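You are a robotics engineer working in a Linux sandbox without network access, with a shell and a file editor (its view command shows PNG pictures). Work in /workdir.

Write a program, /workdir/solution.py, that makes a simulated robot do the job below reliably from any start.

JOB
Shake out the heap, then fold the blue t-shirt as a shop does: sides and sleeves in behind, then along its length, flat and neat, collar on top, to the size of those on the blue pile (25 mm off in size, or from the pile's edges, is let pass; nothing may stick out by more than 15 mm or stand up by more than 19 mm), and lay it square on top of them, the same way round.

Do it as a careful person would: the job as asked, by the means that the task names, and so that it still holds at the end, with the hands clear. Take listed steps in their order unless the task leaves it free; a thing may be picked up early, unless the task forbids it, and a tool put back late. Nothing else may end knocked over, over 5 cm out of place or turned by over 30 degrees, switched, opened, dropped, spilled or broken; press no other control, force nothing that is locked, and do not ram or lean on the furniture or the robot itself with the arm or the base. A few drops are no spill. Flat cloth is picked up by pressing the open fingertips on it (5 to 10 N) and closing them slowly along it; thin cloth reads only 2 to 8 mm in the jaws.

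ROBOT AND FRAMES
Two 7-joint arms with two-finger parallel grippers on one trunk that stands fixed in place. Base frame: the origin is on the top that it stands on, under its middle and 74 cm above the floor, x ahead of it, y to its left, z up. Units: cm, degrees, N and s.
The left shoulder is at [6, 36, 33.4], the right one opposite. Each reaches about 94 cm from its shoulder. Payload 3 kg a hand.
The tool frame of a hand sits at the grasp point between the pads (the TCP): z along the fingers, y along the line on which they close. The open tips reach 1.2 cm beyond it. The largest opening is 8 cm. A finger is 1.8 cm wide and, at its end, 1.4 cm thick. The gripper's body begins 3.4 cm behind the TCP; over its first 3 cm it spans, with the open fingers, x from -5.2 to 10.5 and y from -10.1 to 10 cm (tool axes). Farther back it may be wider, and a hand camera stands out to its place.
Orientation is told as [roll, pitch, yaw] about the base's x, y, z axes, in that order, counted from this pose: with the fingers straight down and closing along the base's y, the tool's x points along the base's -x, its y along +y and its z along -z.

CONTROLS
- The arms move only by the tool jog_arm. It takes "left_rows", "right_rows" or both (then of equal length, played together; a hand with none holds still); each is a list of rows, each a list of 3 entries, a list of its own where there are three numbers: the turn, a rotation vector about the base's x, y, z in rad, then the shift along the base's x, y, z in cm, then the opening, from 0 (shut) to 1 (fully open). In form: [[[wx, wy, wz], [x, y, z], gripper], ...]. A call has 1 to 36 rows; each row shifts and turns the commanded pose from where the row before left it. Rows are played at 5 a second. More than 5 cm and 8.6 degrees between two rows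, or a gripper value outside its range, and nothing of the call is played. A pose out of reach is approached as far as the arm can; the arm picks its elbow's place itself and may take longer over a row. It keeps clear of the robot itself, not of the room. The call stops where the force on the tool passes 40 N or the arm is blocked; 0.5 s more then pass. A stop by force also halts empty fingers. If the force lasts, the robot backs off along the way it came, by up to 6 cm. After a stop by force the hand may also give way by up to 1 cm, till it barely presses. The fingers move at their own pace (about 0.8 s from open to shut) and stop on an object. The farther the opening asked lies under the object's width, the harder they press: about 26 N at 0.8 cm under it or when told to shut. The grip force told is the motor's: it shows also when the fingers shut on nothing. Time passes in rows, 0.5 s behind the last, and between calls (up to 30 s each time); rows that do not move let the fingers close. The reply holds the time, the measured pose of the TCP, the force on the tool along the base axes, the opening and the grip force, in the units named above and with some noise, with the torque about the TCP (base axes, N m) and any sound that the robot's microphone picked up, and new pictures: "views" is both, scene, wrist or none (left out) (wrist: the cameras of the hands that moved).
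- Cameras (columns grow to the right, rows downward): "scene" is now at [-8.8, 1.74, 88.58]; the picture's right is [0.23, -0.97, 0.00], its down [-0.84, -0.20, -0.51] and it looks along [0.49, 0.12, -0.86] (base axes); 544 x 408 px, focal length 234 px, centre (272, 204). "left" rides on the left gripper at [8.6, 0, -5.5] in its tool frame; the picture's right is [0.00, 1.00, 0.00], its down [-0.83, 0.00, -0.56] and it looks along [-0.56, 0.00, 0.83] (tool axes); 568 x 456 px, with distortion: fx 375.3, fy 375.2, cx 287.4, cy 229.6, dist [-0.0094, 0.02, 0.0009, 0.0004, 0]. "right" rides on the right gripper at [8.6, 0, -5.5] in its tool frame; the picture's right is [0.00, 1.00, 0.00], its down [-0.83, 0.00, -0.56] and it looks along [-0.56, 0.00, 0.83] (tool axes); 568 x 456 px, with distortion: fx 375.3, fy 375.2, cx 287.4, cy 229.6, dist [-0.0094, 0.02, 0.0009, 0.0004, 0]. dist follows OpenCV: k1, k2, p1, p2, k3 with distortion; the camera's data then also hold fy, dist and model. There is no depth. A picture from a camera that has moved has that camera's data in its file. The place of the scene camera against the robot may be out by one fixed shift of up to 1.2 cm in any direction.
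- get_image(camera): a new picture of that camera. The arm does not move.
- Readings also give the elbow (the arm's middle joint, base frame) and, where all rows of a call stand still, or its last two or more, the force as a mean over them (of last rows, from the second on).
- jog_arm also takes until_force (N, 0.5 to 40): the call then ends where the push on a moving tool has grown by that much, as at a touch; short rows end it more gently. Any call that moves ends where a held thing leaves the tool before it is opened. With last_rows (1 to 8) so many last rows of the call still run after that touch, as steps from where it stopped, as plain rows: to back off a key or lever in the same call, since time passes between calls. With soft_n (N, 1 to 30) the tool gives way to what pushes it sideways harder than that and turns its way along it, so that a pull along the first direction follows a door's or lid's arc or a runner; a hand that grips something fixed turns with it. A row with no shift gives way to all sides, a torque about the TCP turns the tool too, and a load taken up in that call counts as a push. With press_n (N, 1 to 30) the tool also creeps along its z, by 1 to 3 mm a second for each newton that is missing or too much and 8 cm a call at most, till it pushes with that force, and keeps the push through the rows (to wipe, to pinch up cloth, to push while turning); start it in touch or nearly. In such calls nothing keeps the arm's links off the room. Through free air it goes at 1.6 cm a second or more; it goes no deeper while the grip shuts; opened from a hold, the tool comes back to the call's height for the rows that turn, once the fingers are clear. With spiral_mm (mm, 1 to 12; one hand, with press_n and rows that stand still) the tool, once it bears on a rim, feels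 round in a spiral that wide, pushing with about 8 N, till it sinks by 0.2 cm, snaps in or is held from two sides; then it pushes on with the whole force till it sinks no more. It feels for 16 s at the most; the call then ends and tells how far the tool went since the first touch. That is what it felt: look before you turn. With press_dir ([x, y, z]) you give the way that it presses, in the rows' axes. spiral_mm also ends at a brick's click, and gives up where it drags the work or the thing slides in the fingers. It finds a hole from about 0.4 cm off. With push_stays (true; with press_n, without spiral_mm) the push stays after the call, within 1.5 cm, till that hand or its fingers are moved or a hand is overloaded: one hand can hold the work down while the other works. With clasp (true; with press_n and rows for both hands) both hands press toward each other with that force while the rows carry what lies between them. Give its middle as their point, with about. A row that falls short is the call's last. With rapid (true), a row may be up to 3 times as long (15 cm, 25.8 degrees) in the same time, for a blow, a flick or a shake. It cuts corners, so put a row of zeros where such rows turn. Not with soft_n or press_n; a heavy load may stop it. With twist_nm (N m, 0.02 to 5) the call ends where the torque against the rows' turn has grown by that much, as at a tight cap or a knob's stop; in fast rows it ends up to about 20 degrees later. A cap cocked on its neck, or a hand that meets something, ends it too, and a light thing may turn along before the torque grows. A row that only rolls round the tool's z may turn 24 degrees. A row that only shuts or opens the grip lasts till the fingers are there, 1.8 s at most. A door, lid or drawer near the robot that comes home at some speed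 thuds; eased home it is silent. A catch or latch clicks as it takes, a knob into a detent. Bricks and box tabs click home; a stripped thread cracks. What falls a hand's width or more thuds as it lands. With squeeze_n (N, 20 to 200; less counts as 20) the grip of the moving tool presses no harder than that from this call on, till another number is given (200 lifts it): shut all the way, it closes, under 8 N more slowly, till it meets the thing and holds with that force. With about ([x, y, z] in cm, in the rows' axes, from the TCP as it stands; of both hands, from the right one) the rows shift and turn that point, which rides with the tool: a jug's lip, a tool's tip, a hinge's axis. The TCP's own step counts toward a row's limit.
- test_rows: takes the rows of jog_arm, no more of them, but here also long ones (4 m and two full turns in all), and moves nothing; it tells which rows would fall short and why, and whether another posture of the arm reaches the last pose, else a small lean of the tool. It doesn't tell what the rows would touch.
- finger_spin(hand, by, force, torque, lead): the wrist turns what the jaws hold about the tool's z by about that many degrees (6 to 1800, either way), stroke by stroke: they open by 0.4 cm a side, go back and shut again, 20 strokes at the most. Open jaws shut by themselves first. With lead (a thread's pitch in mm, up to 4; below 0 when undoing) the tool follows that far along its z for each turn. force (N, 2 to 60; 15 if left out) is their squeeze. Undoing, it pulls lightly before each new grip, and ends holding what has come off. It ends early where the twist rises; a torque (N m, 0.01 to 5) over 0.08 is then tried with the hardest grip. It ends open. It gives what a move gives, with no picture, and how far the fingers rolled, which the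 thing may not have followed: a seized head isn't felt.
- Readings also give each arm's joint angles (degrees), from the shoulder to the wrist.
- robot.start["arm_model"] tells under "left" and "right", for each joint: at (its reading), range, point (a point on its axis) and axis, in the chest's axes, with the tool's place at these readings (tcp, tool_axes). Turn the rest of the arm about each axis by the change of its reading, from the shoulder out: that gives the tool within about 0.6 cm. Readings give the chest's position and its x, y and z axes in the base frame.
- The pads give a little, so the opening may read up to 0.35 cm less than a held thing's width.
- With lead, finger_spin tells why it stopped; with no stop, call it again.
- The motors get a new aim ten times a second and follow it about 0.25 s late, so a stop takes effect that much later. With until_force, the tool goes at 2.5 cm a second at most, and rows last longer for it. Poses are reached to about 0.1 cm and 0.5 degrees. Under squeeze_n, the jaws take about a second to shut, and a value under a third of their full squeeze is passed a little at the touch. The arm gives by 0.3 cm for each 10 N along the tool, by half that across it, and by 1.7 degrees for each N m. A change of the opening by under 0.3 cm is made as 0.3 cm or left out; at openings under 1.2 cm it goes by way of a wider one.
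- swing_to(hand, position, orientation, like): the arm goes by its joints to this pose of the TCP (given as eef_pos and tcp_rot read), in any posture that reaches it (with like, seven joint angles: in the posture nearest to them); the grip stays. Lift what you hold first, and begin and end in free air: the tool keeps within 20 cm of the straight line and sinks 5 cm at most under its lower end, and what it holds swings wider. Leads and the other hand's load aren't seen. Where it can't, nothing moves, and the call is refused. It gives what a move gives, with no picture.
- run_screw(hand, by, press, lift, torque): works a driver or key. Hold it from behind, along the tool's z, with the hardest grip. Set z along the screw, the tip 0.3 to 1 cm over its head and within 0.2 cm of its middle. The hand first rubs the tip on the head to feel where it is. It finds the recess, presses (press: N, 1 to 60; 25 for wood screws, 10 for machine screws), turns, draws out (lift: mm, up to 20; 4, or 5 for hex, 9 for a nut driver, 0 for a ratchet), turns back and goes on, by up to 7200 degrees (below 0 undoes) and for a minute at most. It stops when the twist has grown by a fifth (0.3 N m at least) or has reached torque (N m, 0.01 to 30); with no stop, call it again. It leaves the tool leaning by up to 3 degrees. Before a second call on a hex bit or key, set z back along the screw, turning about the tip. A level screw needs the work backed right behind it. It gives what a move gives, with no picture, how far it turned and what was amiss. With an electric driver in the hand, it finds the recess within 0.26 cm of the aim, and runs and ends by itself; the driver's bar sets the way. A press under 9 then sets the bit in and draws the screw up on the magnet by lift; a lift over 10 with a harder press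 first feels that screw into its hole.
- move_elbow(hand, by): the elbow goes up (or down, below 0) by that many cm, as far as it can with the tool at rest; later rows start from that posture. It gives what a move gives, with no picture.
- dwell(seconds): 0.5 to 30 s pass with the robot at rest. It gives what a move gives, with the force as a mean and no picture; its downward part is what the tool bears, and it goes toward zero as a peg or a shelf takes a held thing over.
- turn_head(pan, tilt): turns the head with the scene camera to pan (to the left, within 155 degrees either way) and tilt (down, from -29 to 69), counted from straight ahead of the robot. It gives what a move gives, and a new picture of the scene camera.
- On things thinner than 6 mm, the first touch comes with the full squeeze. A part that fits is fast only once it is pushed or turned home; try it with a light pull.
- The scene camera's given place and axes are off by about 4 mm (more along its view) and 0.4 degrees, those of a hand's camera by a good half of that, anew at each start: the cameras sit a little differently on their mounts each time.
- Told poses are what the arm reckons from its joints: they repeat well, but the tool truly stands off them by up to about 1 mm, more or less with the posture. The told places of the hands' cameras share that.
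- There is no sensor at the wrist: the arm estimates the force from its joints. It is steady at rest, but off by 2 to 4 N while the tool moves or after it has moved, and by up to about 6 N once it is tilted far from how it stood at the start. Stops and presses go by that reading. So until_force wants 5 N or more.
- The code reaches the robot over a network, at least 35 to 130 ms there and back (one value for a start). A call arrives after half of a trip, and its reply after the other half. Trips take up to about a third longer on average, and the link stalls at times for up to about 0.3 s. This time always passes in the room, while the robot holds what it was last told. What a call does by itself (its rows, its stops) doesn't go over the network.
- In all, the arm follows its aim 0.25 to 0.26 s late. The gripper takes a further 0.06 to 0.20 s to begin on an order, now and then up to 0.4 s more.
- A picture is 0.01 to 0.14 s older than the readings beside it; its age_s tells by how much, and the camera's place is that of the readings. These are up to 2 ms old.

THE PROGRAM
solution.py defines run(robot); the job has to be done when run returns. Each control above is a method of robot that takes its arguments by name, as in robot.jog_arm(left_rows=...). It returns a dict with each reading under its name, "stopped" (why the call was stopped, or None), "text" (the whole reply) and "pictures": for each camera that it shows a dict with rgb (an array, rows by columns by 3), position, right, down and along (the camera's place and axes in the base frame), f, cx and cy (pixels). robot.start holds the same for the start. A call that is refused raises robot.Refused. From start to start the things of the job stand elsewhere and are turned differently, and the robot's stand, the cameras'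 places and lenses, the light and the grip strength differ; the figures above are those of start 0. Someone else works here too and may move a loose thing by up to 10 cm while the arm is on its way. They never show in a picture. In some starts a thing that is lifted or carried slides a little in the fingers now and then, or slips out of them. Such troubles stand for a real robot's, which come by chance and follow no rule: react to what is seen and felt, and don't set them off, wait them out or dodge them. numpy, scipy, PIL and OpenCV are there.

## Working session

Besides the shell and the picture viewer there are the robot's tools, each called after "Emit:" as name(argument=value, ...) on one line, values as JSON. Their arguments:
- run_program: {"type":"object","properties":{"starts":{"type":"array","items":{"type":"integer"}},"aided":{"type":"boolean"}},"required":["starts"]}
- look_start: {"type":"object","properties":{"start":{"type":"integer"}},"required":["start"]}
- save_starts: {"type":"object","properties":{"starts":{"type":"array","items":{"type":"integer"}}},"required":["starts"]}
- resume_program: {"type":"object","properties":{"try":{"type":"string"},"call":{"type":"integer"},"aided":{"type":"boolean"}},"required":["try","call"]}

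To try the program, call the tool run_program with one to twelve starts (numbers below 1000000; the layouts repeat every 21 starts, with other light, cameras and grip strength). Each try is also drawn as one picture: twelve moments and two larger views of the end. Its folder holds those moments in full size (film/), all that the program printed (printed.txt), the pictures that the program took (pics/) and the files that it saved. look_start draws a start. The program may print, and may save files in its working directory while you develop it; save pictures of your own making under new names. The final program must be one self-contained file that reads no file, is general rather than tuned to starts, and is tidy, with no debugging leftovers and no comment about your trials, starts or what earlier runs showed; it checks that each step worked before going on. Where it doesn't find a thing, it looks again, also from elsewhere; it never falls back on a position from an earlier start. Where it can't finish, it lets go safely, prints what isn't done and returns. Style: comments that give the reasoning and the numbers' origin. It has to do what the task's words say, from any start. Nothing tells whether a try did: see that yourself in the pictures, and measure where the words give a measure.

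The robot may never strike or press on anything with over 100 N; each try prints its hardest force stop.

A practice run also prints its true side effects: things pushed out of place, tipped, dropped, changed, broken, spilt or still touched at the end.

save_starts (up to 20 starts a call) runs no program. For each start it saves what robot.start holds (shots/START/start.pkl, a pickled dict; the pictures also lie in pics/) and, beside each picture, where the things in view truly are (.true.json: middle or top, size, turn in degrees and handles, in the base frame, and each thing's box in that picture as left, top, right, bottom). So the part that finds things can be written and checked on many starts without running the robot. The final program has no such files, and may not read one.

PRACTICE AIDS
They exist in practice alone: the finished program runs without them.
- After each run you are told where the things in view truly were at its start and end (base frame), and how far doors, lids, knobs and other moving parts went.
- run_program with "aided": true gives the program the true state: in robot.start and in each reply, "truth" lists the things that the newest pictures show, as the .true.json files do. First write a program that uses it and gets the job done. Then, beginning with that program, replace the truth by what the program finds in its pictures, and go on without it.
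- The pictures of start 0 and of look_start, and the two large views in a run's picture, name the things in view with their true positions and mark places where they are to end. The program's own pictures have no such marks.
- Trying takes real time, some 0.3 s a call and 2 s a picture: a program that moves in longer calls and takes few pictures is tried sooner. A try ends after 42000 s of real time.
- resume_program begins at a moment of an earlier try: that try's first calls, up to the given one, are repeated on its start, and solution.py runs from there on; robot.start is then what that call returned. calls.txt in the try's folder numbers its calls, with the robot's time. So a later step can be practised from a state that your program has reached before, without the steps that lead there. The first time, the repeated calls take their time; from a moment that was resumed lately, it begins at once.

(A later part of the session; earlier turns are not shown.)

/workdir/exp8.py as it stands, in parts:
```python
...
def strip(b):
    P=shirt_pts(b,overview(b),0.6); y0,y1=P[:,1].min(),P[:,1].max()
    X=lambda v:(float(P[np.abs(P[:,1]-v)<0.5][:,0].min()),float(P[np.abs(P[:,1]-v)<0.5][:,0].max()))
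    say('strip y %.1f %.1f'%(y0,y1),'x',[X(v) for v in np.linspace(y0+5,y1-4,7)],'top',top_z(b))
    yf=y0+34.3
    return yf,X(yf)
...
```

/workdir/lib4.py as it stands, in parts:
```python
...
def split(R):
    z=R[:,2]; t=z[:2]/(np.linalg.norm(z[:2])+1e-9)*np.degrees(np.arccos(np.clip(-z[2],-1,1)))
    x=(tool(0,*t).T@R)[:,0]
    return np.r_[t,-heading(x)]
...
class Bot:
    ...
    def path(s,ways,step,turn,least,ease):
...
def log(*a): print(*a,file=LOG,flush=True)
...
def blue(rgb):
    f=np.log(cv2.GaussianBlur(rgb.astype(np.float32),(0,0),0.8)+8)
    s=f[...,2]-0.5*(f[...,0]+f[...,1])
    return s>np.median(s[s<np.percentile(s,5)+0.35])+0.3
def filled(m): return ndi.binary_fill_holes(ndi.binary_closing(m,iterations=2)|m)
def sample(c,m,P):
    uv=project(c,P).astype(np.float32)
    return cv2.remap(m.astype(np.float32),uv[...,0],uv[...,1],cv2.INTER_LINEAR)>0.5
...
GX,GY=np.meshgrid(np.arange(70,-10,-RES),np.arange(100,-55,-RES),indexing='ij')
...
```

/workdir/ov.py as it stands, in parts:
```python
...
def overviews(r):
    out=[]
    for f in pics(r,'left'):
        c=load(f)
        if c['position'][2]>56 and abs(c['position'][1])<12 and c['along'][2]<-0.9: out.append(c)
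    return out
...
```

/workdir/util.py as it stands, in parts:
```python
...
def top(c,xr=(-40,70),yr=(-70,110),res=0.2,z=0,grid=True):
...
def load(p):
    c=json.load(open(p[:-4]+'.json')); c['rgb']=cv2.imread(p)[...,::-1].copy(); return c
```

View /tmp/m2.png

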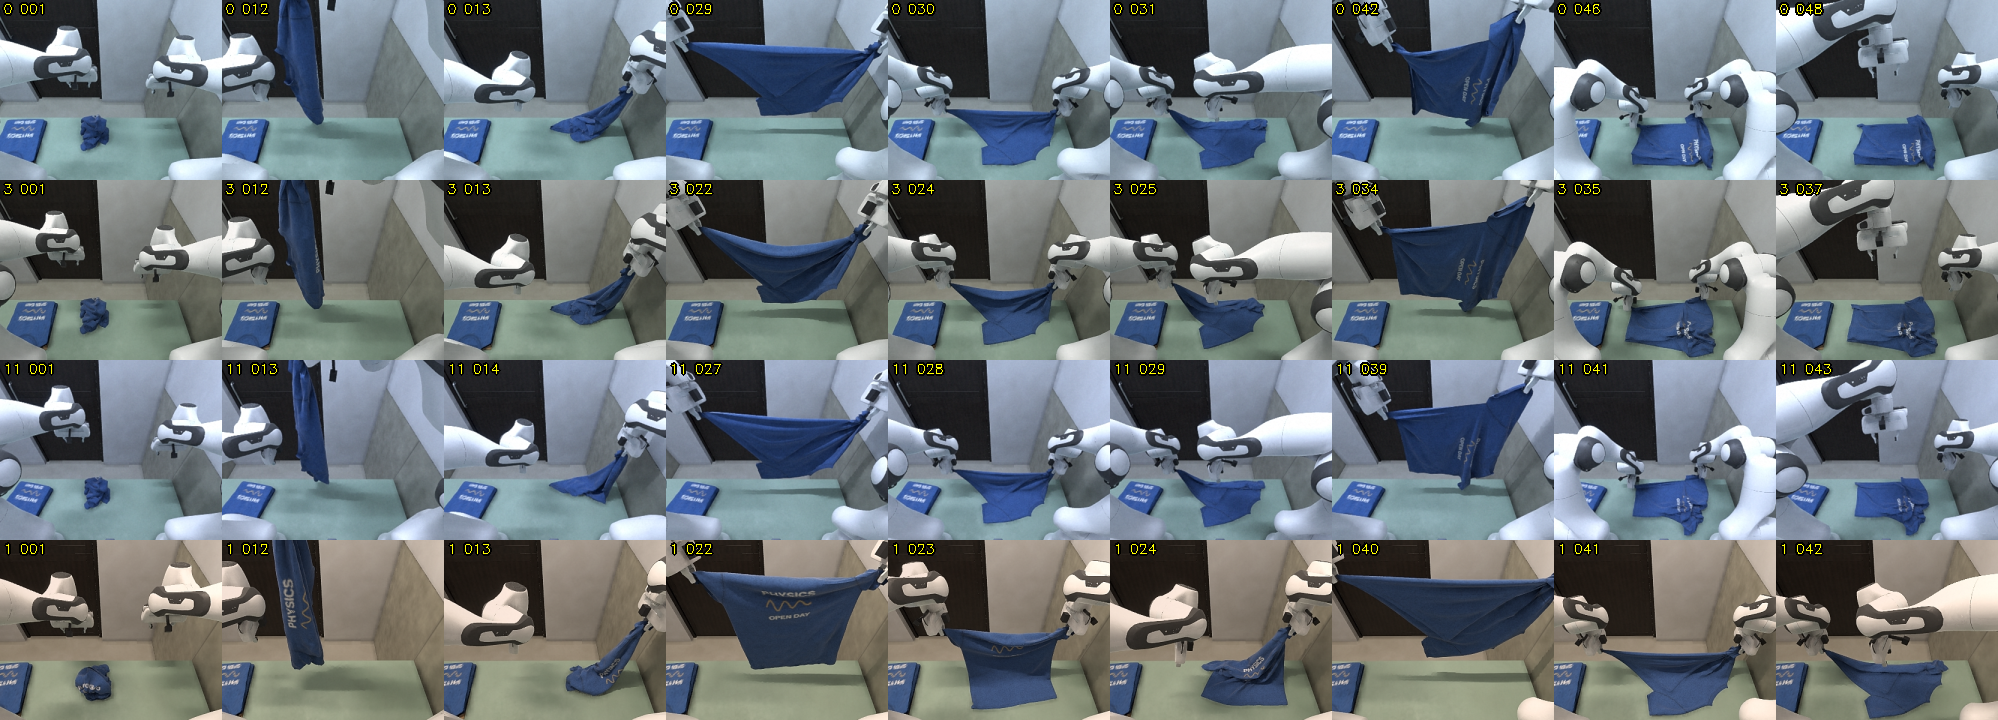

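```bash
cd /workdir && python3 - <<'E'
import re,numpy as np
for k in range(12):
    L=open(f'runs/014_start{k}/log.txt').read().split('\n'); prev=None; print('==',k)
    for l in L:
        m=re.match(r'(\d+) (\w+) t=([\d.]+) real=(\d+) L (\[.*?\]) (\[.*?\]) ([\d.]+) F (\[.*?\]) E \[.*?\] R (\[.*?\]) (\[.*?\]) ([\d.]+) F (\[.*?\]) E \[.*?\](.*)',l)
        if not m: continue
        pl,pr=np.array(eval(m[5])),np.array(eval(m[9]))
        if min(pl[2],pr[2])>48 and float(m[7])<2 and float(m[11])<2 and m[13].strip(): print(m[1],m[3],'real',m[4],'span %.1f'%np.linalg.norm(pl-pr),m[8],m[12],m[7],m[11],m[13][:110])
E
./lg 014_start0 215 | sed -n 12,60p
```

```text
== 0
22 42.6 real 22 span 78.2 [0.8, -5.5, -0.1] [0.5, 8.7, -2.3] 0.32 0.75  stopped in row 2 (right hand): the arm was blocked (hand on something outside); the commanded pose is now the
32 68.1 real 46 span 47.9 [1.2, 1.6, 0.5] [-0.3, 3.2, -2.1] 0.32 0.61  stopped in row 7 (left hand): the force on the tool changed by as much as was asked; the commanded pose now l
== 1
16 35.1 real 116 span 63.3 [1.0, -1.9, -0.3] [-1.1, 2.9, -0.5] 0.48 0.82  stopped in row 16 (right hand): the force on the tool changed by as much as was asked; the commanded pose now
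31 66.6 real 30 span 79.0 [1.1, -2.9, 0.1] [0.4, 4.5, -0.3] 0.32 0.78  stopped in row 2 (right hand): the force on the tool changed by as much as was asked; the commanded pose now 
41 90.4 real 56 span 53.4 [-0.2, 0.5, 0.3] [-0.3, 1.9, 0.0] 0.32 0.5  stopped in row 13 (left hand): the force on the tool changed by as much as was asked; the commanded pose now 
55 120.9 real 36 span 55.0 [-0.4, -2.7, 0.7] [-0.7, 3.0, 0.1] 0.61 0.44  stopped in row 9 (left hand): the force on the tool changed by as much as was asked; the commanded pose now l
== 2
18 38.7 real 64 span 76.9 [-0.8, -7.4, -1.9] [0.8, 5.3, -1.2] 0.32 0.61  stopped in row 7 (left hand): the force on the tool changed by as much as was asked; the commanded pose now l
30 68.0 real 29 span 62.1 [-0.2, 0.5, -2.1] [0.3, 0.4, -0.9] 0.32 0.0  stopped in row 4 (right hand): the held thing left the tool; the commanded pose is now the measured one
46 99.4 real 20 span 78.7 [-0.8, -3.6, -0.5] [-0.3, 3.3, -1.9] 0.32 0.53  stopped in row 1 (right hand): the arm was blocked (hand on something outside); the commanded pose is now the
== 3
16 34.4 real 96 span 67.1 [0.8, -0.7, -2.4] [0.1, 1.8, 0.4] 0.44 0.81  stopped in row 15 (left hand): the force on the tool changed by as much as was asked; the commanded pose now 
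26 58.4 real 77 span 55.0 [0.0, -1.7, -2.7] [-0.4, 3.1, 0.3] 0.41 0.44  stopped in row 15 (left hand): the force on the tool changed by as much as was asked; the commanded pose now 
== 4
18 44.1 real 46 span 73.6 [0.3, -5.0, -0.3] [0.2, 6.7, 1.4] 0.44 0.78  stopped in row 3 (right hand): the force on the tool changed by as much as was asked; the commanded pose now 
28 70.4 real 73 span 53.2 [0.5, -1.8, -1.3] [-0.1, 2.2, 1.7] 0.42 0.38  stopped in row 13 (right hand): the force on the tool changed by as much as was asked; the commanded pose now
== 5
19 38.0 real 38 span 76.5 [-2.6, -8.0, -1.1] [-0.8, 6.8, -1.8] 0.4 0.65  stopped in row 4 (right hand): the force on the tool changed by as much as was asked; the commanded pose now 
31 67.1 real 67 span 56.0 [-2.5, -4.4, 0.8] [-0.1, 3.7, 1.0] 0.4 0.47  stopped in row 15 (right hand): the force on the tool changed by as much as was asked; the commanded pose now
44 106.7 real 25 span 57.2 [-1.3, -3.5, -1.5] [0.8, 0.0, -0.4] 0.37 0.4  stopped in row 7 (right hand): the force on the tool changed by as much as was asked; the commanded pose now 
== 6
21 44.8 real 29 span 78.4 [0.0, -5.2, 0.0] [-2.5, 6.2, 0.8] 0.49 0.65  stopped in row 1 (right hand): the arm was blocked (hand on something outside); the commanded pose is now the
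25 48.2 real 30 span 78.5 [0.1, -3.7, -0.5] [-0.5, 5.1, -0.5] 0.49 0.65  stopped in row 2 (right hand): the force on the tool changed by as much as was asked; the commanded pose now 
36 72.2 real 66 span 43.6 [1.2, 1.9, -0.5] [-1.1, 1.4, 0.2] 0.46 0.46  stopped in row 9 (left hand): the force on the tool changed by as much as was asked; the commanded pose now l
== 7
19 44.1 real 47 span 77.3 [-0.9, -8.8, 0.0] [0.5, 10.4, 0.9] 0.42 0.78  stopped in row 6 (right hand): the force on the tool changed by as much as was asked; the commanded pose now 
29 68.6 real 67 span 52.9 [0.6, -1.4, -0.7] [0.8, 2.8, 0.6] 0.4 0.4  stopped in row 12 (right hand): the force on the tool changed by as much as was asked; the commanded pose now
== 8
16 38.4 real 118 span 70.2 [1.2, -4.5, 0.6] [0.1, 0.6, 0.1] 0.36 0.71  stopped in row 17 (left hand): the force on the tool changed by as much as was asked; the commanded pose now 
25 62.4 real 70 span 54.5 [1.7, -0.9, 2.6] [-2.0, -0.4, 0.9] 0.34 0.34  stopped in row 13 (left hand): the force on the tool changed by as much as was asked; the commanded pose now 
== 9
16 39.4 real 123 span 68.3 [-0.6, -2.1, 0.1] [-0.2, 2.8, 0.5] 0.4 0.78  stopped in row 18 (right hand): the force on the tool changed by as much as was asked; the commanded pose now
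30 70.7 real 27 span 78.5 [-1.0, -4.8, -0.8] [0.0, 3.5, -0.4] 0.4 0.78  stopped in row 1 (right hand): the arm was blocked; the commanded pose is now the measured one
34 74.2 real 24 span 78.5 [0.0, -4.4, -0.5] [-1.1, 3.1, 2.5] 0.4 0.78  stopped in row 2 (right hand): the arm was blocked (hand on something outside); the commanded pose is now the
44 102.5 real 53 span 53.2 [-1.6, -1.5, 0.2] [-0.8, 0.8, 1.3] 0.38 0.69  stopped in row 12 (left hand): the force on the tool changed by as much as was asked; the commanded pose now 
59 137.0 real 32 span 56.1 [-0.6, -4.1, -1.3] [-1.3, 2.0, 0.5] 0.42 0.42  stopped in row 10 (right hand): the force on the tool changed by as much as was asked; the commanded pose now
== 10
22 46.8 real 30 span 78.8 [0.0, -5.7, 1.0] [1.6, 6.0, 0.7] 0.36 0.46  stopped in row 2 (right hand): the force on the tool changed by as much as was asked; the commanded pose now 
32 75.0 real 82 span 58.4 [-0.8, -3.7, -2.1] [1.4, 4.7, 0.1] 0.36 0.44  stopped in row 16 (right hand): the force on the tool changed by as much as was asked; the commanded pose now
== 11
19 47.9 real 34 span 75.6 [-1.5, -3.6, 0.2] [-0.8, 4.3, -0.4] 0.49 0.64  stopped in row 4 (right hand): the force on the tool changed by as much as was asked; the commanded pose now 
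29 72.7 real 76 span 57.1 [-1.9, -3.8, -1.3] [1.4, 4.6, 0.8] 0.49 0.38  stopped in row 16 (left hand): the force on the tool changed by as much as was asked; the commanded pose now 
8 jog_arm t=13.2 real=89 L [47.01,38.16,39.93] [0,0,-90] 8.0 F [0.6,2.4,1.6] R [31.15,16.02,1.95] [0,0,58] 0.81 F [0.1,2.4,9.6] 
9 jog_arm t=16.6 real=109 L [47.02,33.0,35.98] [0,0,-90] 8.0 F [0.1,3.1,0.3] R [45.93,9.82,79.5] [-18,-64,101] 0.75 F [0.3,0.3,-4.9] 
10 jog_arm t=19.1 real=77 L [47.02,32.99,35.98] [0,0,-90] 8.0 F [0.6,1.9,-0.8] R [45.94,9.8,79.5] [-18,-64,101] 0.75 F [1.2,-0.3,-3.9] 
   truth [[52.0,14.7,9.6],[42.3,7.8,31.9],[44.5,10.9,80.4],[42.0,10.2,15.5]] [49.0,20.9,50.1] 0.06 83.4
11 jog_arm t=23.1 real=113 L [45.91,18.1,29.98] [0,10,-90] 8.0 F [0.5,3.8,2.3] R [45.93,-37.95,39.97] [10,-10,89] 0.75 F [-0.8,2.5,-2.2] 
   truth [[47.4,1.9,0.2],[44.0,-26.3,0.5],[44.6,-36.4,40.1],[38.8,-13.2,0.6]] [42.6,-28.1,9.6] 0.18 41.9
tail [46.25  2.5 ] -80
12 jog_arm t=24.5 real=44 L [46.66,0.37,8.32] [0,0,-80] 8.0 F [0.8,2.5,1.4] R [45.92,-37.96,39.97] [10,-10,89] 0.75 F [0.6,2.9,-1.9] 
13 jog_arm t=25.7 real=33 L [46.64,0.32,1.26] [0,0,-80] 8.0 F [0.3,-0.3,1.9] R [45.91,-37.9,40.01] [10,-10,89] 0.75 F [0.4,2.4,-2.3] 
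14 jog_arm t=27.5 real=57 L [46.6,0.31,1.24] [0,0,-80] 0.32 F [0.4,0.4,1.2] R [45.91,-37.89,40.01] [10,-10,89] 0.75 F [0.4,2.4,-2.3] 
   truth [[46.4,1.5,0.1],[44.0,-26.3,0.5],[44.6,-36.3,40.2],[38.7,-13.2,0.6]] [42.9,-28.2,9.6] 0.18 42.0
  held {'left': (0,1.7),'right': (2,2.1)} t 27.5
15 jog_arm t=30.9 real=109 L [47.01,24.21,60.08] [-12,-20,-88] 0.32 F [-1.1,0.3,0.2] R [47.03,-30.33,60.04] [12,-20,88] 0.75 F [1.8,0.8,-3.3] 
   posture right 18 -> 18.02 of 26  [ 14 -15 -13  95  18 111 -84] [ 14 -15 -13  95  18 111 -84]
16 jog_arm t=35.0 real=99 L [47.02,32.51,60.04] [-12,-20,-88] 0.32 F [0.6,-1.6,-1.0] R [47.0,-38.6,60.0] [12,-20,88] 0.75 F [0.8,3.1,-1.0] 
   posture right 1 -> 4.02 of 9  [ 10 -13 -20  92  15 115 -94] [ -46  -14   26   91   23  118 -103]
17 swing_to t=37.4 real=57 L [47.02,32.5,60.05] [-12,-20,-88] 0.32 F [0.5,-2.0,-1.1] R [46.97,-38.6,60.03] [12,-20,88] 0.75 F [-0.5,4.3,-1.4] 
18 jog_arm t=38.6 real=29 L [47.03,33.94,60.05] [-12,-20,-88] 0.32 F [-0.7,-4.0,-0.7] R [47.04,-40.06,59.98] [13,-20,88] 0.75 F [0.5,6.5,-2.8] 
   posture right 1 -> 1.01 of 6  [ -42  -12   22   90   22  119 -104] [ -42  -12   22   90   22  119 -104]
19 jog_arm t=40.0 real=32 L [46.98,35.77,60.13] [-12,-20,-88] 0.32 F [-1.2,-7.1,-0.5] R [47.06,-41.89,60.06] [12,-20,88] 0.75 F [0.9,10.9,-1.1] 
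   posture right 0 -> 0.30 of 2  [ -42  -11   21   89   20  119 -105] [ -42  -11   21   89   20  119 -105]
20 jog_arm t=40.9 real=21 L [47.0,36.41,60.08] [-12,-20,-88] 0.32 F [-0.2,-8.8,0.7] R [47.06,-42.32,60.08] [12,-20,88] 0.75 F [0.2,11.5,-1.3] 
   posture right 0 -> 0.30 of 1  [ -42  -10   21   88   20  119 -106] [ -42  -10   21   88   20  119 -106]
again: no room for the arm
21 jog_arm t=41.7 real=19 L [46.99,36.4,59.96] [-12,-20,-88] 0.32 F [-0.3,-7.9,1.7] R [46.98,-42.2,60.06] [12,-20,88] 0.75 F [0.5,10.5,-2.1] 
   posture right 1 -> 0.84 of 2  [ -42  -11   21   89   20  119 -106] [ -42  -11   21   89   20  119 -106]
22 jog_arm t=42.6 real=22 L [47.05,36.31,59.97] [-12,-20,-88] 0.32 F [0.8,-5.5,-0.1] R [46.94,-41.92,60.06] [12,-20,88] 0.75 F [0.5,8.7,-2.3] stopped in row 2 (right hand): the arm was blocked (hand on something out
23 jog_arm t=43.4 real=18 L [47.06,34.8,60.07] [-12,-20,-88] 0.32 F [0.2,-1.1,0.2] R [46.98,-40.79,60.02] [12,-20,88] 0.75 F [1.0,5.2,-3.3] 
24 jog_arm t=45.8 real=59 L [46.99,34.73,59.98] [-12,-20,-88] 0.32 F [-0.3,-2.8,-0.5] R [47.06,-40.82,59.97] [12,-20,88] 0.75 F [0.2,6.2,-1.8] 
   truth [[46.7,35.5,58.5],[46.2,-1.5,34.6],[45.8,-39.3,60.5],[47.0,6.2,16.2]] [43.6,-28.5,30.3] 0.1 62.2
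  held {'left': (0,1.7),'right': (2,2.0)} t 45.8
hang diagonal span 78.2 print 0.000 [ 1  6 14 41 41 40 39 37 31 29] 41.0 34
25 jog_arm t=49.5 real=103 L [50.03,33.79,17.06] [-15,-10,-89] 0.32 F [0.5,-0.4,-0.4] R [49.83,-39.89,17.0] [15,-10,89] 0.72 F [-0.8,4.7,-1.2] 
   truth [[49.8,34.8,15.8],[34.7,-1.9,0.6],[48.5,-38.3,17.3],[22.3,5.6,0.1]] [29.7,-29.2,0.2] 0.43 18.9
26 jog_arm t=52.2 real=67 L [49.98,33.88,17.02] [-15,-10,-89] 0.32 F [0.6,1.5,0.4] R [35.99,-0.05,32.11] [17,17,83] 8.0 F [0.1,1.6,-0.2] 
   truth [[49.7,34.9,15.8],[32.7,1.8,0.6],[47.9,-35.0,4.8],[20.2,7.1,0.1]] [31.7,-25.9,0.2] 0.47 18.4
regrasp right [17.   10.25] 57
   posture right 4 -> 4.30 of 4 wound [-22   5  72 116   1  86 -30] [ 48   2   0 116   5  87 -33]
27 swing_to t=54.9 real=62 L [49.97,33.85,17.1] [-15,-10,-89] 0.32 F [1.0,1.1,-0.2] R [35.95,-0.1,32.11] [17,18,82] 8.0 F [0.8,2.9,-1.6] 
28 jog_arm t=56.4 real=32 L [49.98,33.87,17.09] [-15,-10,-89] 0.32 F [0.5,0.7,0.0] R [18.91,9.1,8.37] [0,0,57] 8.0 F [0.9,1.0,-0.4] 
29 jog_arm t=57.5 real=27 L [49.99,33.86,17.08] [-15,-10,-89] 0.32 F [0.7,0.9,-0.2] R [18.79,9.11,1.54] [0,0,57] 7.95 F [-3.0,-2.0,18.7] 
30 jog_arm t=63.1 real=153 L [49.98,33.85,17.08] [-15,-10,-89] 0.32 F [0.4,0.8,-0.1] R [18.86,9.17,1.62] [0,0,57] 0.64 F [0.8,0.3,9.9] 
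   truth [[49.7,34.9,15.9],[30.4,3.5,0.6],[47.5,-34.1,4.9],[18.3,8.5,0.0]] [30.5,-24.4,0.2] 0.47 18.5
  held {'left': (0,1.6),'right': (3,1.8)} t 63.1
31 jog_arm t=66.0 real=72 L [47.03,18.3,59.96] [-13,-20,-88] 0.32 F [1.2,3.8,1.5] R [46.97,-24.42,59.61] [12,-20,88] 0.61 F [0.3,2.2,-1.4] 
   posture right 30 -> 30.02 of 38  [ 19 -15 -11  97  19 107 -78] [ 19 -15 -11  97  19 107 -78]
32 jog_arm t=68.1 real=46 L [47.03,20.87,59.93] [-13,-20,-88] 0.32 F [1.2,1.6,0.5] R [46.95,-27.04,59.66] [12,-20,88] 0.61 F [-0.3,3.2,-2.1] stopped in row 7 (left hand): the force on the tool changed by as much as 
33 jog_arm t=69.3 real=25 L [47.02,19.74,59.98] [-13,-20,-88] 0.32 F [1.1,3.1,0.7] R [47.04,-25.72,70.03] [12,-20,88] 0.61 F [0.6,3.4,-0.9] 
34 jog_arm t=72.3 real=64 L [46.99,19.7,60.05] [-13,-20,-88] 0.32 F [-1.0,1.9,-1.2] R [47.0,-25.67,70.02] [12,-20,88] 0.61 F [0.9,2.9,-2.7] 
```

```bash
cd /workdir && cat ov.py | head -30; cat > /tmp/v1.py <<'E'
import sys; sys.path.insert(0,'/workdir')
import os,re,glob; os.chdir('/tmp')
exec(open('/workdir/lib4.py').read()); os.chdir('/workdir')
from util import load
from ov import overviews
# print landmark and strip measures
for k in (0,1,3,4,5,8,9,10,11):
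    O=overviews('014_start%d'%k)
    for i,c in enumerate(O[:2]):
        z=(0.3,1.2)[i]; G=np.stack([GX,GY,GX*0+z],-1); m=blue(c['rgb']); S=sample(c,filled(m),G); B=sample(c,m,G)
        ink=ndi.binary_erosion(S,iterations=4)&~B&(GY<30)
        l,n=ndi.label(ndi.binary_dilation(ink,np.ones((7,1))))
        out=[]
        for j in range(1,n+1):
            w=(l==j)&ink
            if w.sum()>15: out.append((float(GX[w].min()),float(GX[w].max()),float(GY[w].min()),float(GY[w].max()),int(w.sum())))
        print(k,i,sorted(out,key=lambda t:-t[3])[:4])
E
python3 /tmp/v1.py
cat > /tmp/v2.py <<'E'
import sys; sys.path.insert(0,'/workdir')
import os,re,glob; os.chdir('/tmp')
exec(open('/workdir/lib4.py').read()); os.chdir('/workdir')
from util import load
import json
for k in range(12):
    r='runs/014_start%d'%k; L=open(r+'/log.txt').read().split('\n'); H=[]
    for l in L:
        m=re.match(r'(\d+) (\w+) t=([\d.]+) real=(\d+) L (\[.*?\]) .* R (\[.*?\]) ',l)
        if m: last=(np.array(eval(m[5])),np.array(eval(m[6])))
        if l.startswith('hang'): H.append((l[:30],last))
    F=sorted(glob.glob(r+'/pics/*_scene.png'))
    for name,(A,B) in H:
        best=None
        for f in F:
            c=load(f); u=np.linspace(0,1,101); d=np.arange(0,80,0.5)
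            P=A+(B-A)*u[None,:,None]-d[:,None,None]*np.array([0,0,1.]); M=sample(c,filled(blue(c['rgb'])),P)
            sc=M[:10,3:8].sum()+M[:10,-8:-3].sum()
            if best is None or sc>best[0]: best=(sc,f,M)
        M=best[2]; top=np.array([d[M[:,j]].min() if M[:,j].any() else np.nan for j in range(101)])
        t=np.nan_to_num(top[::10]); t[0]=t[-1]=0; Q=A+(B-A)*u[::10,None]-t[:,None]*[0,0,1]
        print(k,name,best[1][-13:-10],'w %.1f len %.1f'%(np.linalg.norm(A-B),np.linalg.norm(np.diff(Q,axis=0),axis=1).sum()),top[5::10])
E
python3 /tmp/v2.py
```

```text
import sys
from util import *; from picks import *; from montage import montage
def overviews(r):
    out=[]
    for f in pics(r,'left'):
        c=load(f)
        if c['position'][2]>56 and abs(c['position'][1])<12 and c['along'][2]<-0.9: out.append(c)
    return out
def mark(im,T,xr,yr,res):
    for k,p in enumerate(T): cv2.putText(im,str(k),(int((yr[1]-p[1])/res)-4,int((xr[1]-p[0])/res)+4),0,0.45,(0,255,0),1)
def truths(r):
    C=calls(r); return [t for n,l,t in C if t is not None and re.search(r'L \[4[23]\.\d+, -?[012]\.\d+, 5[01]\.',l)]
if __name__=='__main__':
    run=sys.argv[1]; ims=[]; lab=[]
    for s in sys.argv[2:]:
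        r='%s_start%s'%(run,s); O=overviews(r); TT=truths(r)
        for k in range(3):
            if k<len(O):
                xr,yr=(12,62),(-46,30); im=top(O[k],xr,yr,res=0.14,z=0.3)
                if k<len(TT): mark(im,TT[k],xr,yr,0.14)
                im=np.clip(im*1.25,0,255).astype(np.uint8)
            else: im=np.zeros((357,543,3),np.uint8)
            ims.append(im); lab.append('%s'%s)
    montage(ims,'/tmp/m.png',3,543,lab)
0 0 [(19.5, 34.0, -15.75, -12.75, 405), (19.75, 34.5, -21.0, -17.5, 270), (30.0, 35.5, -26.0, -22.75, 220)]
0 1 [(32.0, 46.75, -10.75, -7.5, 473), (31.75, 46.75, -17.5, -13.0, 331), (30.5, 47.0, -23.0, -18.75, 656)]
1 0 [(24.75, 39.25, -24.0, -12.0, 888)]
1 1 [(36.25, 50.25, -7.0, -2.75, 401), (36.25, 51.0, -12.0, -7.75, 313), (36.0, 52.25, -18.5, -13.25, 591)]
3 0 [(26.25, 37.0, -12.5, -9.0, 334), (24.25, 37.0, -19.75, -13.5, 517)]
3 1 [(34.25, 49.25, -11.25, -8.75, 461), (34.0, 49.5, -18.0, -13.25, 352), (33.25, 50.5, -23.0, -19.75, 659)]
4 0 [(27.5, 41.5, -16.25, -11.5, 422), (28.0, 42.5, -20.0, -15.25, 258), (25.75, 42.75, -24.25, -19.0, 624)]
4 1 [(33.5, 47.75, -11.0, -8.5, 446), (32.75, 48.0, -17.25, -13.25, 337), (32.0, 48.75, -23.25, -19.5, 672)]
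5 0 [(26.5, 41.25, -16.25, -11.75, 455), (39.75, 42.0, -16.5, -15.0, 42), (25.5, 28.75, -20.25, -18.5, 59)]
5 1 [(33.0, 48.25, -12.25, -9.5, 482), (32.75, 48.75, -18.75, -14.25, 353), (32.25, 49.75, -23.75, -20.5, 682)]
8 0 [(24.75, 35.75, -11.5, -9.0, 293), (25.5, 35.75, -16.5, -12.5, 206), (21.5, 35.75, -21.5, -18.0, 474)]
8 1 [(33.5, 47.75, -11.25, -8.25, 422), (33.0, 48.25, -17.0, -13.0, 314), (32.25, 49.0, -23.75, -19.0, 661)]
9 0 [(26.5, 38.25, -15.5, -11.0, 391), (24.75, 39.25, -23.5, -16.0, 684)]
9 1 [(38.25, 52.75, -8.5, -6.0, 429), (37.75, 53.0, -15.25, -10.75, 319), (37.0, 53.5, -20.75, -16.75, 634)]
10 0 [(25.25, 37.75, -12.75, -8.5, 310), (34.25, 37.5, -14.0, -12.0, 46), (29.75, 32.25, -14.25, -13.0, 31), (24.0, 37.0, -18.75, -14.5, 446)]
11 0 [(25.75, 37.75, -12.0, -9.0, 337), (25.0, 38.5, -17.25, -13.25, 229), (25.75, 37.25, -22.0, -17.75, 248)]
11 1 [(35.75, 50.5, -12.0, -8.75, 464), (35.5, 51.25, -18.0, -13.5, 343), (35.0, 52.25, -24.25, -20.0, 674)]
0 hang diagonal span 78.2 print  029 w 75.6 len 75.6 [0. 0. 0. 0. 0. 0. 0. 0. 0. 0.]
0 hang side span 47.9 print 0.05 042 w 46.5 len 49.1 [0.  2.  3.  4.  4.5 4.5 4.5 5.  0.  0. ]
1 hang sleeves span 63.2 print 0 022 w 60.4 len 60.5 [0.  0.  0.  0.  0.  0.5 0.5 0.5 0.5 0. ]
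1 hang diagonal span 79.0 print  040 w 76.2 len 76.3 [0. 0. 0. 0. 1. 1. 1. 1. 1. 0.]
1 hang side span 53.3 print 0.04 052 w 51.9 len 53.2 [0.  2.  2.  2.  3.  3.  3.5 3.5 0.  0. ]
2 hang diagonal span 76.9 print  059 w 74.1 len 74.2 [0.  0.  0.5 0.5 1.  0.5 0.  0.  0.  0. ]
2 hang diagonal span 78.7 print  059 w 75.9 len 75.9 [0.  0.  0.5 0.5 1.  0.5 0.  0.  0.  0. ]
3 hang diagonal span 67.1 print  022 w 64.1 len 66.5 [0.  1.5 3.5 5.5 7.  7.5 7.  6.  4.5 0. ]
3 hang side span 55.0 print 0.04 034 w 53.5 len 54.9 [0.  1.5 2.  2.5 3.5 4.5 5.  5.  1.5 0. ]
4 hang diagonal span 73.6 print  024 w 70.8 len 70.9 [0.  0.  0.  0.  0.  0.  0.  0.  0.5 0. ]
4 hang side span 53.2 print 0.03 037 w 51.7 len 52.5 [0.  0.  0.5 0.5 2.  2.5 3.  3.  0.  0. ]
5 hang diagonal span 76.5 print  026 w 73.8 len 73.9 [0.  0.  0.  0.  0.  0.  0.  0.5 1.  0.5]
5 hang side span 56.0 print 0.04 041 w 54.4 len 55.5 [0.  0.  0.5 1.  2.  2.5 3.  3.  0.  0. ]
6 hang sleeve left span 78.5 pri 033 w 75.7 len 75.8 [0.  0.  0.  0.  0.  0.5 0.5 0.  0.  0. ]
6 hang other span 43.6 print 0.0 047 w 42.1 len 42.6 [0.  1.5 1.5 2.  2.  2.  2.  2.  1.5 0. ]
7 hang diagonal span 77.3 print  026 w 74.5 len 74.6 [0. 0. 0. 0. 0. 0. 0. 0. 0. 0.]
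7 hang side span 52.9 print 0.03 012 w 51.4 len 99.0 [ 0.  0.  0. nan nan nan nan nan nan nan]
8 hang diagonal span 70.2 print  022 w 67.2 len 68.1 [0.  0.  0.  1.  2.5 3.  3.  3.  3.  1. ]
8 hang side span 54.5 print 0.04 033 w 53.1 len 55.2 [0.  0.5 1.5 2.5 3.5 4.  5.  5.5 0.  0. ]
9 hang sleeves span 68.3 print 0 023 w 65.5 len 65.5 [0.  0.  0.  0.  0.  0.5 0.5 0.  0.  0. ]
9 hang diagonal span 78.5 print  045 w 75.8 len 76.0 [0.  0.  0.  0.5 1.  1.5 2.  2.  2.  0. ]
9 hang side span 53.2 print 0.05 058 w 51.7 len 52.9 [0.  2.  2.5 2.  2.5 2.5 2.5 2.5 0.  0. ]
10 hang diagonal span 78.8 print  029 w 76.0 len 76.0 [0.  0.  0.  0.  0.  0.  0.  0.5 1.  0. ]
10 hang side span 58.4 print 0.03 042 w 56.9 len 57.9 [0.  0.5 1.  1.5 2.5 3.  3.5 2.  0.  0. ]
11 hang diagonal span 75.6 print  027 w 72.7 len 72.9 [0.  0.  0.  0.  0.5 1.  1.  1.5 1.5 0. ]
11 hang side span 57.1 print 0.03 039 w 55.7 len 56.1 [0.  0.  0.  0.  1.  1.5 2.  2.5 0.  0. ]
```

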